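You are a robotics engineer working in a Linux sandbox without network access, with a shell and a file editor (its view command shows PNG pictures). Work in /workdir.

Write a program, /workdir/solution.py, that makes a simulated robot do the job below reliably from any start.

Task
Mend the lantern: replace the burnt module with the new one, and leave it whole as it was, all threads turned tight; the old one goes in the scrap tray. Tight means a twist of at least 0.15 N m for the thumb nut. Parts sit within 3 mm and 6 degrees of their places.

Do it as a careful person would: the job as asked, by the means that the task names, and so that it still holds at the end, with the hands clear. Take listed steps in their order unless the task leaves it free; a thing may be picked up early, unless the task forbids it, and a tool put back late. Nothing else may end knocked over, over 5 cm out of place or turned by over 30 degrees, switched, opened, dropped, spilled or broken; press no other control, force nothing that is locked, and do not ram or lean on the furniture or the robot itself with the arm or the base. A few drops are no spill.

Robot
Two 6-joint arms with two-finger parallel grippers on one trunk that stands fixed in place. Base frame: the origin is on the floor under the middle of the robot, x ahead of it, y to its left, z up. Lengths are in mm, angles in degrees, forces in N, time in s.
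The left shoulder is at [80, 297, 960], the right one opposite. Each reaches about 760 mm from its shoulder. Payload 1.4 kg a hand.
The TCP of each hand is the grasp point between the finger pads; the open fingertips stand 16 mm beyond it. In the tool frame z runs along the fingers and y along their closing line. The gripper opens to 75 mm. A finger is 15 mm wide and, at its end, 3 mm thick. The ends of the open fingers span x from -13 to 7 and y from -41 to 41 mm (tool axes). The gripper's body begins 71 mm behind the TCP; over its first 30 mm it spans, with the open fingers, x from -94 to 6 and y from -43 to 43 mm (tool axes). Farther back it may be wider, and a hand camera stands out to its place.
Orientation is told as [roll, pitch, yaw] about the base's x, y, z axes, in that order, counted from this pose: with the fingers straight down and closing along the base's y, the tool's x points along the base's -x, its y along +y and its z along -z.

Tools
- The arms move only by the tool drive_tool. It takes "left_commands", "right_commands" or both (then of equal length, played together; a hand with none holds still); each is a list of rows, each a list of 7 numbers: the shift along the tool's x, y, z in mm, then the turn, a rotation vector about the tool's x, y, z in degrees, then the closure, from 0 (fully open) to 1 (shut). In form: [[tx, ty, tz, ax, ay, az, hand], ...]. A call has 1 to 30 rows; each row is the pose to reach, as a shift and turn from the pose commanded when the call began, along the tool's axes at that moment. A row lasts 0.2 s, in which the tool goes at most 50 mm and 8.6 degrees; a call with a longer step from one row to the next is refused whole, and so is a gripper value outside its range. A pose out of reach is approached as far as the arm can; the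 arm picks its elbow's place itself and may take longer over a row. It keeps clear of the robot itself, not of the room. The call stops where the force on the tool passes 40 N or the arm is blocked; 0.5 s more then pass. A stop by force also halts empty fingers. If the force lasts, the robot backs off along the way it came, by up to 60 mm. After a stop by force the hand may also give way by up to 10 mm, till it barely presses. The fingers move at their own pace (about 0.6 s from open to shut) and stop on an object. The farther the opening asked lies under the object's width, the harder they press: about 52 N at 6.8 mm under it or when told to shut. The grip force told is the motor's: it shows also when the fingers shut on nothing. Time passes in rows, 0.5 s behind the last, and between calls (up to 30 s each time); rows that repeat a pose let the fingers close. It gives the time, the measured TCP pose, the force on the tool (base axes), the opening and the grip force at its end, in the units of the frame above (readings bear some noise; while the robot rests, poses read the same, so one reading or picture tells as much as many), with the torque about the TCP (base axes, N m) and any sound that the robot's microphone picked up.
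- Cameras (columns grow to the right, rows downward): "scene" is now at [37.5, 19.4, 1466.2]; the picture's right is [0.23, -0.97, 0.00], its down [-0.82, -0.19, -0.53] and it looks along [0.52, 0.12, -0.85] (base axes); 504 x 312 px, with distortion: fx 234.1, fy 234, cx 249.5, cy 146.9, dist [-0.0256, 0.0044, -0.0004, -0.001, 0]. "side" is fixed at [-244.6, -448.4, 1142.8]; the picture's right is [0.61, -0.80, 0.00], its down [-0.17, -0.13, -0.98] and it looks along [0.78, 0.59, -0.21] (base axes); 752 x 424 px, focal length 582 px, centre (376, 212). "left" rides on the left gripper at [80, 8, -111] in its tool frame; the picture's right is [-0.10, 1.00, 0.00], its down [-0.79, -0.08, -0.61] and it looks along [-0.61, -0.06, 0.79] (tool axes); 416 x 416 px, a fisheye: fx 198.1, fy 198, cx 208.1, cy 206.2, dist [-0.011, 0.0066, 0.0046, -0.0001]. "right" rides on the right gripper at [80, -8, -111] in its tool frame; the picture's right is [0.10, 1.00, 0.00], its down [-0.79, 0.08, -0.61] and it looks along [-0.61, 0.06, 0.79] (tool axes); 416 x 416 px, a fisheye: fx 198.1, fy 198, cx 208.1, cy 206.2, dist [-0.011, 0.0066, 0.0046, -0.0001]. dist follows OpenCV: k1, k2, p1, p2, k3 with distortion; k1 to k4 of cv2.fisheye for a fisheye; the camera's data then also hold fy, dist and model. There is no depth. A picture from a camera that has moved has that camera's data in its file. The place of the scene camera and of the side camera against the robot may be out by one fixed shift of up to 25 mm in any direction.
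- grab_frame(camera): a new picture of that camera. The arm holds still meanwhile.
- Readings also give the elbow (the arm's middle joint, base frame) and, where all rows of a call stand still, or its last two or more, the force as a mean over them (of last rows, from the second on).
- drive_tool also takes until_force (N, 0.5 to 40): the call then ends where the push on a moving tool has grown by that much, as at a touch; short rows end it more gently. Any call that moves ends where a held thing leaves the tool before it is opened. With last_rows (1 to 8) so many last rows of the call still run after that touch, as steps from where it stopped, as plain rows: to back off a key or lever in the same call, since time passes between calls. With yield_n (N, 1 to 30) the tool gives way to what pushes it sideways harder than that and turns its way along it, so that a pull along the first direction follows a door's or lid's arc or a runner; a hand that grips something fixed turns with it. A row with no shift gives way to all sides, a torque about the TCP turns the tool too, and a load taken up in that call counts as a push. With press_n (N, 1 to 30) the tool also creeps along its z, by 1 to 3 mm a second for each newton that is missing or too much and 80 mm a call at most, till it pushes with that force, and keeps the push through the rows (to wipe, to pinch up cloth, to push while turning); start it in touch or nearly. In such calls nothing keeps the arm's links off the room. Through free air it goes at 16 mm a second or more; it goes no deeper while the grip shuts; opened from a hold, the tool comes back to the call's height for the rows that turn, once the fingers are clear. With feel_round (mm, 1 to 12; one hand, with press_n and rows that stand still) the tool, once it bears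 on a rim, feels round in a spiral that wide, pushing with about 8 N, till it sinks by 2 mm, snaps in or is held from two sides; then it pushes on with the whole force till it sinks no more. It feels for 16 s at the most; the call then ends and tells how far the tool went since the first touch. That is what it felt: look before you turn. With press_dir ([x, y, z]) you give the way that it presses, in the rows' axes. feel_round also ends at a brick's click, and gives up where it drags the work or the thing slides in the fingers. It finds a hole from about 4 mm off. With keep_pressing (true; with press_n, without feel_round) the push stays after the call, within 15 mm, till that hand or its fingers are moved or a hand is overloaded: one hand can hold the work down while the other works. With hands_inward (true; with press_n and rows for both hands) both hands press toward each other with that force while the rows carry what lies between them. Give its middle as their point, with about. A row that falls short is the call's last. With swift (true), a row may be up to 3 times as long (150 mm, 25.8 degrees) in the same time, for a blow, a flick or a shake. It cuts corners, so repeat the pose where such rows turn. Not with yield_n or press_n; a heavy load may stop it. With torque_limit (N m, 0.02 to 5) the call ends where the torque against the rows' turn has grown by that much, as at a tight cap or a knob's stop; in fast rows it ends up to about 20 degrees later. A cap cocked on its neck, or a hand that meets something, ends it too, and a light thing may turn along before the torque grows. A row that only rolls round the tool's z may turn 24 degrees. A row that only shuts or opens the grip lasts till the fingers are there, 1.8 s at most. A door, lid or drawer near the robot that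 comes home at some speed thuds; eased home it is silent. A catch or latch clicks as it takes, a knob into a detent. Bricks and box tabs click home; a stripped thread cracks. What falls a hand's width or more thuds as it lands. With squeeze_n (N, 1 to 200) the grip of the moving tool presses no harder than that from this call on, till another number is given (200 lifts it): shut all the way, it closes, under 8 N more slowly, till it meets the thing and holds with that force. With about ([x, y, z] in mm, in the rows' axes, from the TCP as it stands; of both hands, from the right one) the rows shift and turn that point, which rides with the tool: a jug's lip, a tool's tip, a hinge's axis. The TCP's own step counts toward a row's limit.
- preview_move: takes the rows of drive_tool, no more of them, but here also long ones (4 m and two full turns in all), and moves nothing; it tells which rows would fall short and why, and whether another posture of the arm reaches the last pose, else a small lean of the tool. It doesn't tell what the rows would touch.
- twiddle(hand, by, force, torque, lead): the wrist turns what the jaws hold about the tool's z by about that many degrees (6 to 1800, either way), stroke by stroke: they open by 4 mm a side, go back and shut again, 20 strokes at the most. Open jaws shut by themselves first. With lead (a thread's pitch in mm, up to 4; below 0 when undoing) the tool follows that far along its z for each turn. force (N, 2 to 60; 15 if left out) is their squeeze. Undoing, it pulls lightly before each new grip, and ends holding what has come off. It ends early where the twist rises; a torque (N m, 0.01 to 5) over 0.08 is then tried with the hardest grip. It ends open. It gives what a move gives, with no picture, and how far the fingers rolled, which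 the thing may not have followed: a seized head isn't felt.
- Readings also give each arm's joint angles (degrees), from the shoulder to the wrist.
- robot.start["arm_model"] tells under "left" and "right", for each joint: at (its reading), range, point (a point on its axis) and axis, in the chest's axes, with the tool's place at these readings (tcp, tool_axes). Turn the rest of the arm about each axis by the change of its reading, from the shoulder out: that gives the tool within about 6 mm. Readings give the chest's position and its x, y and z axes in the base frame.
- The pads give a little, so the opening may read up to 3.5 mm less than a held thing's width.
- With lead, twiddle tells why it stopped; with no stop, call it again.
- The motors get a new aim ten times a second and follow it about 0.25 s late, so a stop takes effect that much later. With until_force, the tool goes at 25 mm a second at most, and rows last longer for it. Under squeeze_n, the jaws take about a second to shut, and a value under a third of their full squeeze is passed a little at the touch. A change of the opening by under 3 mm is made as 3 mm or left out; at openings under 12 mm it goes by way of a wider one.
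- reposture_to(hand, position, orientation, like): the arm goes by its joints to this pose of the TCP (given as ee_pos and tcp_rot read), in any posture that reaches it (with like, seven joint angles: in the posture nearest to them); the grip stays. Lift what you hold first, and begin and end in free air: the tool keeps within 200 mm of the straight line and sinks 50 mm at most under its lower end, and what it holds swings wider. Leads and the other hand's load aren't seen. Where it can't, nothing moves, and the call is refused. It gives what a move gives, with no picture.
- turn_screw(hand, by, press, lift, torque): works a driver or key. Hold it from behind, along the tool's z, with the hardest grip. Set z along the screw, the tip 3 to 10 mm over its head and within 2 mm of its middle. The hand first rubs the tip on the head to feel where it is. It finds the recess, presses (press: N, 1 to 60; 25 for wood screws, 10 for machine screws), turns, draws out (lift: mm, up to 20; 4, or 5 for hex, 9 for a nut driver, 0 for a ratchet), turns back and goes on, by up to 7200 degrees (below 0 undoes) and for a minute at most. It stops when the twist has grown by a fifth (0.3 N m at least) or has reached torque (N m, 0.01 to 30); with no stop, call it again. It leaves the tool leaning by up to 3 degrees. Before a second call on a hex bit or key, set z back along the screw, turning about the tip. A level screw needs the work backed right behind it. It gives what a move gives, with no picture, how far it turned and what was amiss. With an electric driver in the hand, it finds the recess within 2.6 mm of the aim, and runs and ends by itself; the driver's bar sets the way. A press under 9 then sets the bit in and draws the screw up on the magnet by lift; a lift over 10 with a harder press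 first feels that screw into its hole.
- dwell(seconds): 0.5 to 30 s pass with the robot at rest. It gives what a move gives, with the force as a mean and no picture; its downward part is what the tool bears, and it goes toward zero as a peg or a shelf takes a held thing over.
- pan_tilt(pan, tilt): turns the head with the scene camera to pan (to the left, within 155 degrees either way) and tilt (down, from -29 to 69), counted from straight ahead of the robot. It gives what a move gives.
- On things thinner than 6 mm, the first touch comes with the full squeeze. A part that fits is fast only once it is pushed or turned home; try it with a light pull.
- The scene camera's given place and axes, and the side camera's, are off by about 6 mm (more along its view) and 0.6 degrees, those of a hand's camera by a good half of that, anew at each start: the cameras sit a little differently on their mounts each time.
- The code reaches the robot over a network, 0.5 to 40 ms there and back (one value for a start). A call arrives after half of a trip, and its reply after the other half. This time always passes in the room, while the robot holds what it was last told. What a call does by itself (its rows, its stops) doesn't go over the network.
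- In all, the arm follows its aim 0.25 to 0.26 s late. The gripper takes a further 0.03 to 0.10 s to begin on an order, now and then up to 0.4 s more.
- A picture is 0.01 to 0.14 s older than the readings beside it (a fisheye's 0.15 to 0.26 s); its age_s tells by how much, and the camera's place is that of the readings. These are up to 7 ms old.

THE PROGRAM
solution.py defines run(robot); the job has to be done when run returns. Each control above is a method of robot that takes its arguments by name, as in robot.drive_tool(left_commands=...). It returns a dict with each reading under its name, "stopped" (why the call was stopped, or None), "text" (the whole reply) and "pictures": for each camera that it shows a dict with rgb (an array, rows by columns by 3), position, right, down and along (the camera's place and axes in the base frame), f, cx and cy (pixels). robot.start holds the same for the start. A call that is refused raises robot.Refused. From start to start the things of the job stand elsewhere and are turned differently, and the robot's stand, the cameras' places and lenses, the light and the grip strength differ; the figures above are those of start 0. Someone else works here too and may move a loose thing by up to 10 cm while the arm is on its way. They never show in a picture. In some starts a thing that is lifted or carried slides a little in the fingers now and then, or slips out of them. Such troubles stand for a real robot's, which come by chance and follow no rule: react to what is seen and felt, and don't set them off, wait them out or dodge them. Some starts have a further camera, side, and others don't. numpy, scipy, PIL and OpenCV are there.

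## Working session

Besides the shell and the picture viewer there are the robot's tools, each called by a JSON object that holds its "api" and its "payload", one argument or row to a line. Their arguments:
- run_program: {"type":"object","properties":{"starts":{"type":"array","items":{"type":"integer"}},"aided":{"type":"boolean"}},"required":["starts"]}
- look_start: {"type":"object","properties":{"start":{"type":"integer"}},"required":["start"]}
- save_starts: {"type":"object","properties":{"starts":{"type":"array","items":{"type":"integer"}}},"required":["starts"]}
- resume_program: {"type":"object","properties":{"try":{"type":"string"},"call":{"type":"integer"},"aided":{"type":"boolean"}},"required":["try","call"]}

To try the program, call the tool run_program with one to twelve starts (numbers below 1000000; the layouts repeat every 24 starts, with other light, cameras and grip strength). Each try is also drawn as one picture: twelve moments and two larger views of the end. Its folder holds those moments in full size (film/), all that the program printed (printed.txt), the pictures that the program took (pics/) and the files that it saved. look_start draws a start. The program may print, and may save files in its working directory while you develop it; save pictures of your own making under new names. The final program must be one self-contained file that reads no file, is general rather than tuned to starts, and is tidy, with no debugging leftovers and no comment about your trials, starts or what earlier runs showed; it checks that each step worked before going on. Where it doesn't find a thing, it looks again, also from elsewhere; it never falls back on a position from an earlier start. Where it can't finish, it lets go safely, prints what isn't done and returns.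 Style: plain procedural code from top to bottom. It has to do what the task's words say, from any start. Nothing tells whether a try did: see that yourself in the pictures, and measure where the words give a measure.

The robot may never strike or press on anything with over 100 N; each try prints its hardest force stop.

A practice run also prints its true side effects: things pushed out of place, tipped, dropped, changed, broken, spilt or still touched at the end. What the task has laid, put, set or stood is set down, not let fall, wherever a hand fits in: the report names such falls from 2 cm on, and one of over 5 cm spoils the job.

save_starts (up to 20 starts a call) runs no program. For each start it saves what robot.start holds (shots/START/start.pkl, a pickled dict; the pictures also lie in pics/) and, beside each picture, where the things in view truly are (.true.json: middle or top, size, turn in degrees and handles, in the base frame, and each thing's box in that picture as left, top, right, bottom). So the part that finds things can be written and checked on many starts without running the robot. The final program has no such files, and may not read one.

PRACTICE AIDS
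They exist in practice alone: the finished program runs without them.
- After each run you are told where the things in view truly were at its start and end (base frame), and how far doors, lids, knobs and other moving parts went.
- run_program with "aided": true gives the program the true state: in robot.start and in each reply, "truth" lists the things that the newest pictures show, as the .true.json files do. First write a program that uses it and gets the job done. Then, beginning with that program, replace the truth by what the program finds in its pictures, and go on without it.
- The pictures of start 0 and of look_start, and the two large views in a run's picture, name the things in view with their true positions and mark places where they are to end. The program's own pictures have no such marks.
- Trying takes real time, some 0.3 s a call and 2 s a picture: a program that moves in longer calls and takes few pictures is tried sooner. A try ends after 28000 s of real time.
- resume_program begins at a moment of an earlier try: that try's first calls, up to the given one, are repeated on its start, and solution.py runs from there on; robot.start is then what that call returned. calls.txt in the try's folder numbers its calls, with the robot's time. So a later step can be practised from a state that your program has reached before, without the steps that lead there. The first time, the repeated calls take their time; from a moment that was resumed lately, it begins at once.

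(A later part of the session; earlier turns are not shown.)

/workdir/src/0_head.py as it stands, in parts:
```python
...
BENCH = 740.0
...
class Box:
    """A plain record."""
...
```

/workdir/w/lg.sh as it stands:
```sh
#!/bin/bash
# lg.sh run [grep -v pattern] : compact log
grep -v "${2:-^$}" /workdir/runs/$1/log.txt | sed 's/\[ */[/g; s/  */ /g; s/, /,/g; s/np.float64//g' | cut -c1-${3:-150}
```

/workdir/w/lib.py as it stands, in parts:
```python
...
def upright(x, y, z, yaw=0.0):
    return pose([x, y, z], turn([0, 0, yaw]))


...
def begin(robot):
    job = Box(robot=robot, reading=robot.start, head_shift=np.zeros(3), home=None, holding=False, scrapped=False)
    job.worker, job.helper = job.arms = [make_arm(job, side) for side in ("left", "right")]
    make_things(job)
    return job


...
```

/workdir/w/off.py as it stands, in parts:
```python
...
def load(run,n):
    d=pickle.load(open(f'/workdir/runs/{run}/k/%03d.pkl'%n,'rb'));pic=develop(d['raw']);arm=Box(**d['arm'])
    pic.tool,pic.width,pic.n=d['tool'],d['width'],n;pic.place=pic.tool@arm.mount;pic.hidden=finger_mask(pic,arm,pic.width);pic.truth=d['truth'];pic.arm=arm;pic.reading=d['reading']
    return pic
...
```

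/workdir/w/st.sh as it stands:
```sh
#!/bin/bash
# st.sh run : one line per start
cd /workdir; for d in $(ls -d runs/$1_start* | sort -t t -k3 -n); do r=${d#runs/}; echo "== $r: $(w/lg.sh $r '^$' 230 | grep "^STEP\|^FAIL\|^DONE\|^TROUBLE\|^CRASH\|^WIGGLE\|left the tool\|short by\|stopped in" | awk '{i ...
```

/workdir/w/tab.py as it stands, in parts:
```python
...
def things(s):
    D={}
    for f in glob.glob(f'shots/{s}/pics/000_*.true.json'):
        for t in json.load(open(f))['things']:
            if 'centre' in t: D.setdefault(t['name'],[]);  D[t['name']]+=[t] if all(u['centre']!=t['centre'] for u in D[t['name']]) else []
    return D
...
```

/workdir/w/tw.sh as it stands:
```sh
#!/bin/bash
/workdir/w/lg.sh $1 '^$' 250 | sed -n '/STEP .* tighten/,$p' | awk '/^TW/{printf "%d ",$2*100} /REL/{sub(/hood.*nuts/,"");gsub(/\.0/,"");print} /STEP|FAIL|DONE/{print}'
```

{"api": "run_program", "payload": {
  "starts": [26,28,30,31,32,33,34,35,36,37,40,47],
  "aided": true
}}

```text
start 26: the program ran to its end; ended at 1137 s after 735 calls; force stops 0; side effects: none; picture: runs/043_start26/film.png
truly, at the start (base frame, mm): lantern base middle [503.0, 239.0, 804.0], turned -75.0 degrees; new module middle [399.0, 11.0, 760.0], turned 108.0 degrees; cone reflector middle [503.0, 239.0, 811.0], turned -75.0 degrees; lantern globe middle [503.0, 239.0, 818.0], turned -75.0 degrees; lantern hood middle [503.0, 238.0, 860.0], turned -75.0 degrees; thumb nut middle [490.0, 284.0, 863.0], turned -75.0 degrees; thumb nut middle [515.0, 193.0, 863.0], turned -75.0 degrees; burnt module middle [503.0, 239.0, 812.0], turned -75.0 degrees; scrap tray top [543.0, 27.0, 744.0], turned 15.0 degrees; scrap tray middle [543.0, 27.0, 753.0], turned 15.0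 degrees; round lens middle [385.0, 620.0, 745.0], turned -90.0 degrees
truly, at the end (base frame, mm): lantern base middle [504.0, 233.0, 804.0], turned -71.0 degrees; new module middle [504.0, 233.0, 812.0], turned 110.0 degrees; cone reflector middle [503.0, 233.0, 811.0], turned -71.0 degrees; lantern globe middle [504.0, 233.0, 818.0], turned -73.0 degrees; lantern hood middle [504.0, 233.0, 860.0], turned -71.0 degrees; thumb nut middle [489.0, 278.0, 863.0], turned -87.0 degrees; thumb nut middle [520.0, 189.0, 864.0], turned 122.0 degrees; burnt module middle [545.0, 21.0, 764.0], turned -37.0 degrees; scrap tray top [543.0, 27.0, 744.0], turned 15.0 degrees; round lens middle [385.0, 620.0, 745.0], turned -90.0 degrees; wide reflector middle [475.0, 610.0, 751.0], turned -90.0 degrees; torch bezel middle [565.0, 590.0, 750.0], turned -90.0 degrees; torch head middle [545.0, 690.0, 761.0], turned -90.0 degrees
Trouble: the new module did not go in.
The lantern is mended.

start 28: the program ran to its end; ended at 988 s after 620 calls; force stops 0; side effects: none; picture: runs/043_start28/film.png
truly, at the start (base frame, mm): lantern base middle [391.0, 114.0, 804.0], turned -54.0 degrees; new module middle [506.0, 78.0, 760.0], turned 95.0 degrees; cone reflector middle [391.0, 114.0, 811.0], turned -54.0 degrees; lantern globe middle [391.0, 114.0, 818.0], turned -54.0 degrees; lantern hood middle [391.0, 114.0, 860.0], turned -54.0 degrees; thumb nut middle [364.0, 153.0, 863.0], turned -54.0 degrees; thumb nut middle [419.0, 76.0, 863.0], turned -54.0 degrees; burnt module middle [391.0, 114.0, 812.0], turned -54.0 degrees; scrap tray top [353.0, -60.0, 744.0], turned -178.0 degrees; scrap tray middle [353.0, -60.0, 753.0], turned -178.0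 degrees
truly, at the end (base frame, mm): lantern base middle [396.0, 110.0, 804.0], turned -52.0 degrees; new module middle [396.0, 110.0, 812.0], turned 128.0 degrees; cone reflector middle [396.0, 110.0, 811.0], turned -51.0 degrees; lantern globe middle [396.0, 110.0, 818.0], turned -51.0 degrees; lantern hood middle [395.0, 110.0, 860.0], turned -52.0 degrees; thumb nut middle [367.0, 148.0, 863.0], turned -69.0 degrees; thumb nut middle [424.0, 73.0, 864.0], turned 113.0 degrees; burnt module middle [355.0, -63.0, 764.0], turned -56.0 degrees; scrap tray top [353.0, -60.0, 744.0], turned -178.0 degrees; round lens middle [285.0, 570.0, 745.0], turned -90.0 degrees; wide reflector middle [375.0, 560.0, 751.0], turned -90.0 degrees; torch bezel middle [465.0, 540.0, 750.0], turned -90.0 degrees; torch head middle [445.0, 640.0, 761.0], turned -90.0 degrees
The lantern is mended.

start 30: the program ran to its end; ended at 1001 s after 646 calls; force stops 0; side effects: none; picture: runs/043_start30/film.png
truly, at the start (base frame, mm): lantern base middle [503.0, 55.0, 804.0], turned -160.0 degrees; new module middle [486.0, 257.0, 760.0], turned -35.0 degrees; cone reflector middle [503.0, 55.0, 811.0], turned -160.0 degrees; lantern globe middle [503.0, 55.0, 818.0], turned -160.0 degrees; lantern hood middle [503.0, 55.0, 860.0], turned -160.0 degrees; thumb nut middle [547.0, 71.0, 863.0], turned -160.0 degrees; thumb nut middle [459.0, 39.0, 863.0], turned -160.0 degrees; burnt module middle [503.0, 55.0, 812.0], turned -160.0 degrees; scrap tray top [515.0, -170.0, 744.0], turned -90.0 degrees; scrap tray middle [515.0, -170.0, 753.0], turned -90.0 degrees
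truly, at the end (base frame, mm): lantern base middle [514.0, 75.0, 804.0], turned -157.0 degrees; new module middle [514.0, 74.0, 812.0], turned -157.0 degrees; cone reflector middle [514.0, 74.0, 811.0], turned -158.0 degrees; lantern globe middle [513.0, 75.0, 818.0], turned -157.0 degrees; lantern hood middle [514.0, 75.0, 860.0], turned -156.0 degrees; thumb nut middle [557.0, 93.0, 863.0], turned 154.0 degrees; thumb nut middle [470.0, 56.0, 864.0], turned 10.0 degrees; burnt module middle [521.0, -172.0, 764.0], turned -23.0 degrees; scrap tray top [515.0, -170.0, 744.0], turned -90.0 degrees; round lens middle [335.0, 520.0, 745.0], turned -90.0 degrees; wide reflector middle [425.0, 510.0, 751.0], turned -90.0 degrees; torch head middle [495.0, 590.0, 761.0], turned -90.0 degrees; torch bezel middle [515.0, 490.0, 750.0], turned -90.0 degrees
The lantern is mended.

start 31: the program ran to its end; ended at 1011 s after 652 calls; force stops 0; side effects: none; picture: runs/043_start31/film.png
truly, at the start (base frame, mm): lantern base middle [395.0, 180.0, 804.0], turned -110.0 degrees; new module middle [658.0, 298.0, 760.0], turned -52.0 degrees; cone reflector middle [395.0, 180.0, 811.0], turned -110.0 degrees; lantern globe middle [395.0, 180.0, 818.0], turned -110.0 degrees; lantern hood middle [395.0, 180.0, 860.0], turned -110.0 degrees; thumb nut middle [411.0, 225.0, 863.0], turned -110.0 degrees; thumb nut middle [379.0, 136.0, 863.0], turned -110.0 degrees; burnt module middle [395.0, 180.0, 812.0], turned -110.0 degrees; scrap tray top [605.0, 39.0, 744.0], turned 101.0 degrees; round lens middle [435.0, 620.0, 745.0], turned -90.0 degrees; wide reflector middle [525.0, 610.0, 751.0], turned -90.0 degrees; scrap tray middle [605.0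, 39.0, 753.0], turned 101.0 degrees
truly, at the end (base frame, mm): lantern base middle [397.0, 190.0, 804.0], turned -107.0 degrees; new module middle [397.0, 190.0, 812.0], turned -107.0 degrees; cone reflector middle [397.0, 190.0, 811.0], turned -107.0 degrees; lantern globe middle [397.0, 190.0, 818.0], turned -106.0 degrees; lantern hood middle [397.0, 190.0, 860.0], turned -106.0 degrees; thumb nut middle [411.0, 235.0, 863.0], turned -156.0 degrees; thumb nut middle [384.0, 145.0, 864.0], turned 53.0 degrees; burnt module middle [611.0, 36.0, 764.0], turned -25.0 degrees; scrap tray top [605.0, 39.0, 744.0], turned 101.0 degrees; round lens middle [435.0, 620.0, 745.0], turned -90.0 degrees; wide reflector middle [525.0, 610.0, 751.0], turned -90.0 degrees
The lantern is mended.

start 32: the program ran to its end; ended at 1009 s after 641 calls; force stops 0; side effects: none; picture: runs/043_start32/film.png
truly, at the start (base frame, mm): lantern base middle [316.0, -106.0, 804.0], turned -114.0 degrees; new module middle [526.0, 229.0, 760.0], turned 111.0 degrees; cone reflector middle [316.0, -106.0, 811.0], turned -114.0 degrees; lantern globe middle [316.0, -106.0, 818.0], turned -114.0 degrees; lantern hood middle [316.0, -106.0, 860.0], turned -114.0 degrees; thumb nut middle [335.0, -63.0, 863.0], turned -114.0 degrees; thumb nut middle [297.0, -149.0, 863.0], turned -114.0 degrees; burnt module middle [316.0, -106.0, 812.0], turned -114.0 degrees; scrap tray top [536.0, 43.0, 744.0], turned -73.0 degrees; scrap tray middle [536.0, 43.0, 753.0], turned -73.0 degrees
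truly, at the end (base frame, mm): lantern base middle [309.0, -110.0, 804.0], turned -115.0 degrees; new module middle [308.0, -111.0, 812.0], turned 65.0 degrees; cone reflector middle [309.0, -111.0, 811.0], turned -115.0 degrees; lantern globe middle [308.0, -110.0, 818.0], turned -116.0 degrees; lantern hood middle [308.0, -110.0, 860.0], turned -115.0 degrees; thumb nut middle [329.0, -68.0, 863.0], turned -83.0 degrees; thumb nut middle [288.0, -153.0, 864.0], turned 79.0 degrees; burnt module middle [539.0, 40.0, 764.0], turned -30.0 degrees; scrap tray top [536.0, 43.0, 744.0], turned -73.0 degrees; round lens middle [335.0, 520.0, 745.0], turned -90.0 degrees; wide reflector middle [425.0, 510.0, 751.0], turned -90.0 degrees; torch head middle [495.0, 590.0, 761.0], turned -90.0 degrees; torch bezel middle [515.0, 490.0, 750.0], turned -90.0 degrees
The lantern is mended.

start 33: the program ran to its end; ended at 817 s after 578 calls; force stops 0; side effects: none; picture: runs/043_start33/film.png
truly, at the start (base frame, mm): lantern base middle [432.0, 107.0, 804.0], turned -61.0 degrees; new module middle [457.0, -25.0, 760.0], turned 123.0 degrees; cone reflector middle [432.0, 107.0, 811.0], turned -61.0 degrees; lantern globe middle [432.0, 107.0, 818.0], turned -61.0 degrees; lantern hood middle [432.0, 107.0, 860.0], turned -61.0 degrees; thumb nut middle [409.0, 148.0, 863.0], turned -61.0 degrees; thumb nut middle [455.0, 66.0, 863.0], turned -61.0 degrees; burnt module middle [432.0, 107.0, 812.0], turned -61.0 degrees; scrap tray top [565.0, -70.0, 744.0], turned -90.0 degrees; scrap tray middle [565.0, -70.0, 753.0], turned -90.0 degrees
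truly, at the end (base frame, mm): lantern base middle [331.0, 122.0, 804.0], turned -112.0 degrees; new module middle [331.0, 122.0, 812.0], turned 68.0 degrees; cone reflector middle [330.0, 122.0, 811.0], turned -111.0 degrees; lantern globe middle [331.0, 122.0, 818.0], turned -109.0 degrees; lantern hood middle [331.0, 122.0, 860.0], turned -111.0 degrees; thumb nut middle [324.0, 267.0, 747.0], turned 4.0 degrees; thumb nut middle [313.0, 78.0, 864.0], turned -27.0 degrees; burnt module middle [576.0, -67.0, 764.0], turned 3.0 degrees; scrap tray top [565.0, -70.0, 744.0], turned -90.0 degrees; round lens middle [385.0, 620.0, 745.0], turned -90.0 degrees; wide reflector middle [475.0, 610.0, 751.0], turned -90.0 degrees; torch bezel middle [565.0, 590.0, 750.0], turned -90.0 degrees
Trouble: the thumb nut could not be picked up.
Trouble: the thumb nut could not be picked up.
Trouble: the thumb nut could not be picked up.
Trouble: the thumb nut could not be picked up.
Given up: the thumb nut could not be picked up.
Not done: the thumb nut is not in its place; a thumb nut is not tight; the lantern is not back where it stood.

start 34: the program ran to its end; ended at 1002 s after 641 calls; force stops 0; side effects: none; picture: runs/043_start34/film.png
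truly, at the start (base frame, mm): lantern base middle [456.0, -72.0, 804.0], turned -85.0 degrees; new module middle [565.0, 202.0, 760.0], turned 45.0 degrees; cone reflector middle [456.0, -72.0, 811.0], turned -85.0 degrees; lantern globe middle [456.0, -72.0, 818.0], turned -85.0 degrees; lantern hood middle [456.0, -72.0, 860.0], turned -85.0 degrees; thumb nut middle [451.0, -25.0, 863.0], turned -85.0 degrees; thumb nut middle [460.0, -119.0, 863.0], turned -85.0 degrees; burnt module middle [456.0, -72.0, 812.0], turned -85.0 degrees; scrap tray top [615.0, -70.0, 744.0], turned -90.0 degrees; scrap tray middle [615.0, -70.0, 753.0], turned -90.0 degrees
truly, at the end (base frame, mm): lantern base middle [450.0, -69.0, 804.0], turned -87.0 degrees; new module middle [450.0, -69.0, 812.0], turned 94.0 degrees; cone reflector middle [450.0, -69.0, 811.0], turned -84.0 degrees; lantern globe middle [450.0, -69.0, 818.0], turned -82.0 degrees; lantern hood middle [450.0, -70.0, 860.0], turned -86.0 degrees; thumb nut middle [447.0, -22.0, 863.0], turned -106.0 degrees; thumb nut middle [453.0, -116.0, 864.0], turned 76.0 degrees; burnt module middle [617.0, -70.0, 764.0], turned -56.0 degrees; scrap tray top [615.0, -70.0, 744.0], turned -90.0 degrees; round lens middle [435.0, 620.0, 745.0], turned -90.0 degrees; wide reflector middle [525.0, 610.0, 751.0], turned -90.0 degrees
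The lantern is mended.

start 35: the program ran to its end; ended at 1024 s after 639 calls; force stops 0; side effects: none; picture: runs/043_start35/film.png
truly, at the start (base frame, mm): lantern base middle [496.0, 205.0, 804.0], turned -41.0 degrees; new module middle [415.0, -25.0, 760.0], turned -170.0 degrees; cone reflector middle [496.0, 205.0, 811.0], turned -41.0 degrees; lantern globe middle [496.0, 205.0, 818.0], turned -41.0 degrees; lantern hood middle [496.0, 205.0, 860.0], turned -41.0 degrees; thumb nut middle [461.0, 236.0, 863.0], turned -41.0 degrees; thumb nut middle [532.0, 174.0, 863.0], turned -41.0 degrees; burnt module middle [496.0, 205.0, 812.0], turned -41.0 degrees; scrap tray top [515.0, -170.0, 744.0], turned -90.0 degrees; round lens middle [335.0, 520.0, 745.0], turned -90.0 degrees; wide reflector middle [425.0, 510.0, 751.0], turned -90.0 degrees; scrap tray middle [515.0, -170.0, 753.0], turned -90.0 degrees; torch bezel middle [515.0, 490.0, 750.0], turned -90.0 degrees
truly, at the end (base frame, mm): lantern base middle [498.0, 200.0, 804.0], turned -41.0 degrees; new module middle [498.0, 200.0, 812.0], turned 139.0 degrees; cone reflector middle [498.0, 201.0, 811.0], turned -42.0 degrees; lantern globe middle [498.0, 200.0, 818.0], turned -41.0 degrees; lantern hood middle [498.0, 200.0, 860.0], turned -40.0 degrees; thumb nut middle [462.0, 231.0, 863.0], turned -48.0 degrees; thumb nut middle [533.0, 169.0, 864.0], turned 169.0 degrees; burnt module middle [530.0, -170.0, 764.0], turned -165.0 degrees; scrap tray top [515.0, -170.0, 744.0], turned -90.0 degrees; round lens middle [335.0, 520.0, 745.0], turned -90.0 degrees; wide reflector middle [425.0, 510.0, 751.0], turned -90.0 degrees; torch head middle [495.0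, 590.0, 761.0], turned -90.0 degrees; torch bezel middle [515.0, 490.0, 750.0], turned -90.0 degrees
The lantern is mended.

start 36: the program ran to its end; ended at 1024 s after 637 calls; force stops 0; side effects: none; picture: runs/043_start36/film.png
truly, at the start (base frame, mm): lantern base middle [442.0, -66.0, 804.0], turned -80.0 degrees; new module middle [581.0, 180.0, 760.0], turned -49.0 degrees; cone reflector middle [442.0, -66.0, 811.0], turned -80.0 degrees; lantern globe middle [442.0, -66.0, 818.0], turned -80.0 degrees; lantern hood middle [442.0, -66.0, 860.0], turned -80.0 degrees; thumb nut middle [434.0, -19.0, 863.0], turned -80.0 degrees; thumb nut middle [450.0, -112.0, 863.0], turned -80.0 degrees; burnt module middle [442.0, -66.0, 812.0], turned -80.0 degrees; scrap tray top [600.0, -46.0, 744.0], turned -179.0 degrees; scrap tray middle [600.0, -46.0, 753.0], turned -179.0 degrees
truly, at the end (base frame, mm): lantern base middle [434.0, -70.0, 804.0], turned -80.0 degrees; new module middle [434.0, -70.0, 812.0], turned -80.0 degrees; cone reflector middle [433.0, -70.0, 811.0], turned -79.0 degrees; lantern globe middle [434.0, -70.0, 818.0], turned -80.0 degrees; lantern hood middle [434.0, -70.0, 860.0], turned -80.0 degrees; thumb nut middle [426.0, -24.0, 863.0], turned -83.0 degrees; thumb nut middle [442.0, -116.0, 864.0], turned 98.0 degrees; burnt module middle [598.0, -34.0, 764.0], turned -56.0 degrees; scrap tray top [600.0, -46.0, 744.0], turned -179.0 degrees; round lens middle [435.0, 520.0, 745.0], turned -90.0 degrees; wide reflector middle [525.0, 510.0, 751.0], turned -90.0 degrees
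The lantern is mended.

start 37: the program ran to its end; ended at 990 s after 642 calls; force stops 0; side effects: none; picture: runs/043_start37/film.png
truly, at the start (base frame, mm): lantern base middle [497.0, 82.0, 804.0], turned -121.0 degrees; new module middle [353.0, 184.0, 760.0], turned 91.0 degrees; cone reflector middle [497.0, 82.0, 811.0], turned -121.0 degrees; lantern globe middle [497.0, 82.0, 818.0], turned -121.0 degrees; lantern hood middle [497.0, 82.0, 860.0], turned -121.0 degrees; thumb nut middle [521.0, 123.0, 863.0], turned -121.0 degrees; thumb nut middle [473.0, 42.0, 863.0], turned -121.0 degrees; burnt module middle [497.0, 82.0, 812.0], turned -121.0 degrees; scrap tray top [465.0, -70.0, 744.0], turned -90.0 degrees; scrap tray middle [465.0, -70.0, 753.0], turned -90.0 degrees; leaflet middle [705.0, 120.0, 873.0], turned -92.0 degrees
truly, at the end (base frame, mm): lantern base middle [487.0, 67.0, 804.0], turned -125.0 degrees; new module middle [487.0, 68.0, 812.0], turned 55.0 degrees; cone reflector middle [487.0, 68.0, 811.0], turned -121.0 degrees; lantern globe middle [487.0, 68.0, 818.0], turned -117.0 degrees; lantern hood middle [487.0, 67.0, 860.0], turned -125.0 degrees; thumb nut middle [514.0, 106.0, 863.0], turned -159.0 degrees; thumb nut middle [460.0, 29.0, 864.0], turned 20.0 degrees; burnt module middle [468.0, -69.0, 764.0], turned -41.0 degrees; scrap tray top [465.0, -70.0, 744.0], turned -90.0 degrees; round lens middle [285.0, 620.0, 745.0], turned -90.0 degrees; wide reflector middle [375.0, 610.0, 751.0], turned -90.0 degrees; torch bezel middle [465.0, 590.0, 750.0], turned -90.0 degrees; torch head middle [445.0, 690.0, 761.0], turned -90.0 degrees
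The lantern is mended.

start 40: the program ran to its end; ended at 530 s after 255 calls; force stops 0; side effects: none; picture: runs/043_start40/film.png
truly, at the start (base frame, mm): lantern base middle [515.0, 156.0, 804.0], turned -64.0 degrees; new module middle [697.0, 150.0, 760.0], turned -98.0 degrees; cone reflector middle [515.0, 156.0, 811.0], turned -64.0 degrees; lantern globe middle [515.0, 156.0, 818.0], turned -64.0 degrees; lantern hood middle [515.0, 156.0, 860.0], turned -64.0 degrees; thumb nut middle [494.0, 198.0, 863.0], turned -64.0 degrees; thumb nut middle [535.0, 114.0, 863.0], turned -64.0 degrees; burnt module middle [515.0, 156.0, 812.0], turned -64.0 degrees; scrap tray top [599.0, -30.0, 744.0], turned 161.0 degrees; scrap tray middle [599.0, -30.0, 753.0], turned 161.0 degrees
truly, at the end (base frame, mm): lantern base middle [417.0, 156.0, 804.0], turned -108.0 degrees; new module middle [697.0, 150.0, 760.0], turned -98.0 degrees; cone reflector middle [528.0, 196.0, 748.0], turned -47.0 degrees; lantern globe middle [389.0, 20.0, 772.0], turned -41.0 degrees; lantern hood middle [449.0, 393.0, 756.0], turned -21.0 degrees; thumb nut middle [491.0, 277.0, 747.0], turned -5.0 degrees; thumb nut middle [414.0, 295.0, 747.0], turned 11.0 degrees; burnt module middle [594.0, -33.0, 764.0], turned -14.0 degrees; scrap tray top [599.0, -30.0, 744.0], turned 161.0 degrees; round lens middle [485.0, 570.0, 745.0], turned -90.0 degrees; wide reflector middle [575.0, 560.0, 751.0], turned -90.0 degrees
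Trouble: a pose is out of the arm's reach.
Trouble: a pose is out of the arm's reach.
Trouble: a pose is out of the arm's reach.
Trouble: a pose is out of the arm's reach.
Given up: a pose is out of the arm's reach.
Given up: a pose is out of the arm's reach.
Not done: the new module is not in its place; the reflector is not in its place; the globe is not in its place; the hood is not in its place; the thumb nut is not in its place; the thumb nut is not in its place; the lantern is not back where it stood.

start 47: the program ran to its end; ended at 1816 s after 1002 calls; force stops 0; side effects: ln nut1 on the floor; ln scrap was pushed out of place; picture: runs/043_start47/film.png
truly, at the start (base frame, mm): lantern base middle [363.0, -35.0, 804.0], turned -84.0 degrees; new module middle [298.0, -318.0, 760.0], turned -138.0 degrees; cone reflector middle [363.0, -35.0, 811.0], turned -84.0 degrees; lantern globe middle [363.0, -35.0, 818.0], turned -84.0 degrees; lantern hood middle [363.0, -35.0, 860.0], turned -84.0 degrees; thumb nut middle [358.0, 12.0, 863.0], turned -84.0 degrees; thumb nut middle [368.0, -82.0, 863.0], turned -84.0 degrees; burnt module middle [363.0, -35.0, 812.0], turned -84.0 degrees; scrap tray top [404.0, -262.0, 744.0], turned 90.0 degrees; scrap tray middle [404.0, -262.0, 753.0], turned 90.0 degrees
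truly, at the end (base frame, mm): lantern base middle [447.0, -161.0, 804.0], turned -171.0 degrees; new module middle [298.0, -318.0, 760.0], turned -138.0 degrees; cone reflector middle [447.0, -162.0, 811.0], turned -171.0 degrees; lantern globe middle [447.0, -161.0, 818.0], turned -172.0 degrees; lantern hood middle [448.0, -160.0, 860.0], turned -171.0 degrees; thumb nut middle [377.0, -58.0, 747.0], turned -85.0 degrees; thumb nut middle [999.0, -10.0, 11.0], turned -111.0 degrees; burnt module middle [447.0, -162.0, 812.0], turned -171.0 degrees; scrap tray top [457.0, -289.0, 744.0], turned 53.0 degrees; scrap tray middle [457.0, -289.0, 753.0], turned 53.0 degrees
Trouble: a thumb nut did not come off.
Trouble: a thumb nut did not come off.
Trouble: a thumb nut did not come off.
Trouble: a thumb nut did not come off.
Trouble: a thumb nut did not come off.
Given up: a thumb nut did not come off.
Not done: the new module is not in its place; the thumb nut is not in its place; a thumb nut is not tight; the burnt module is not in the scrap tray; the lantern is not back where it stood.
```

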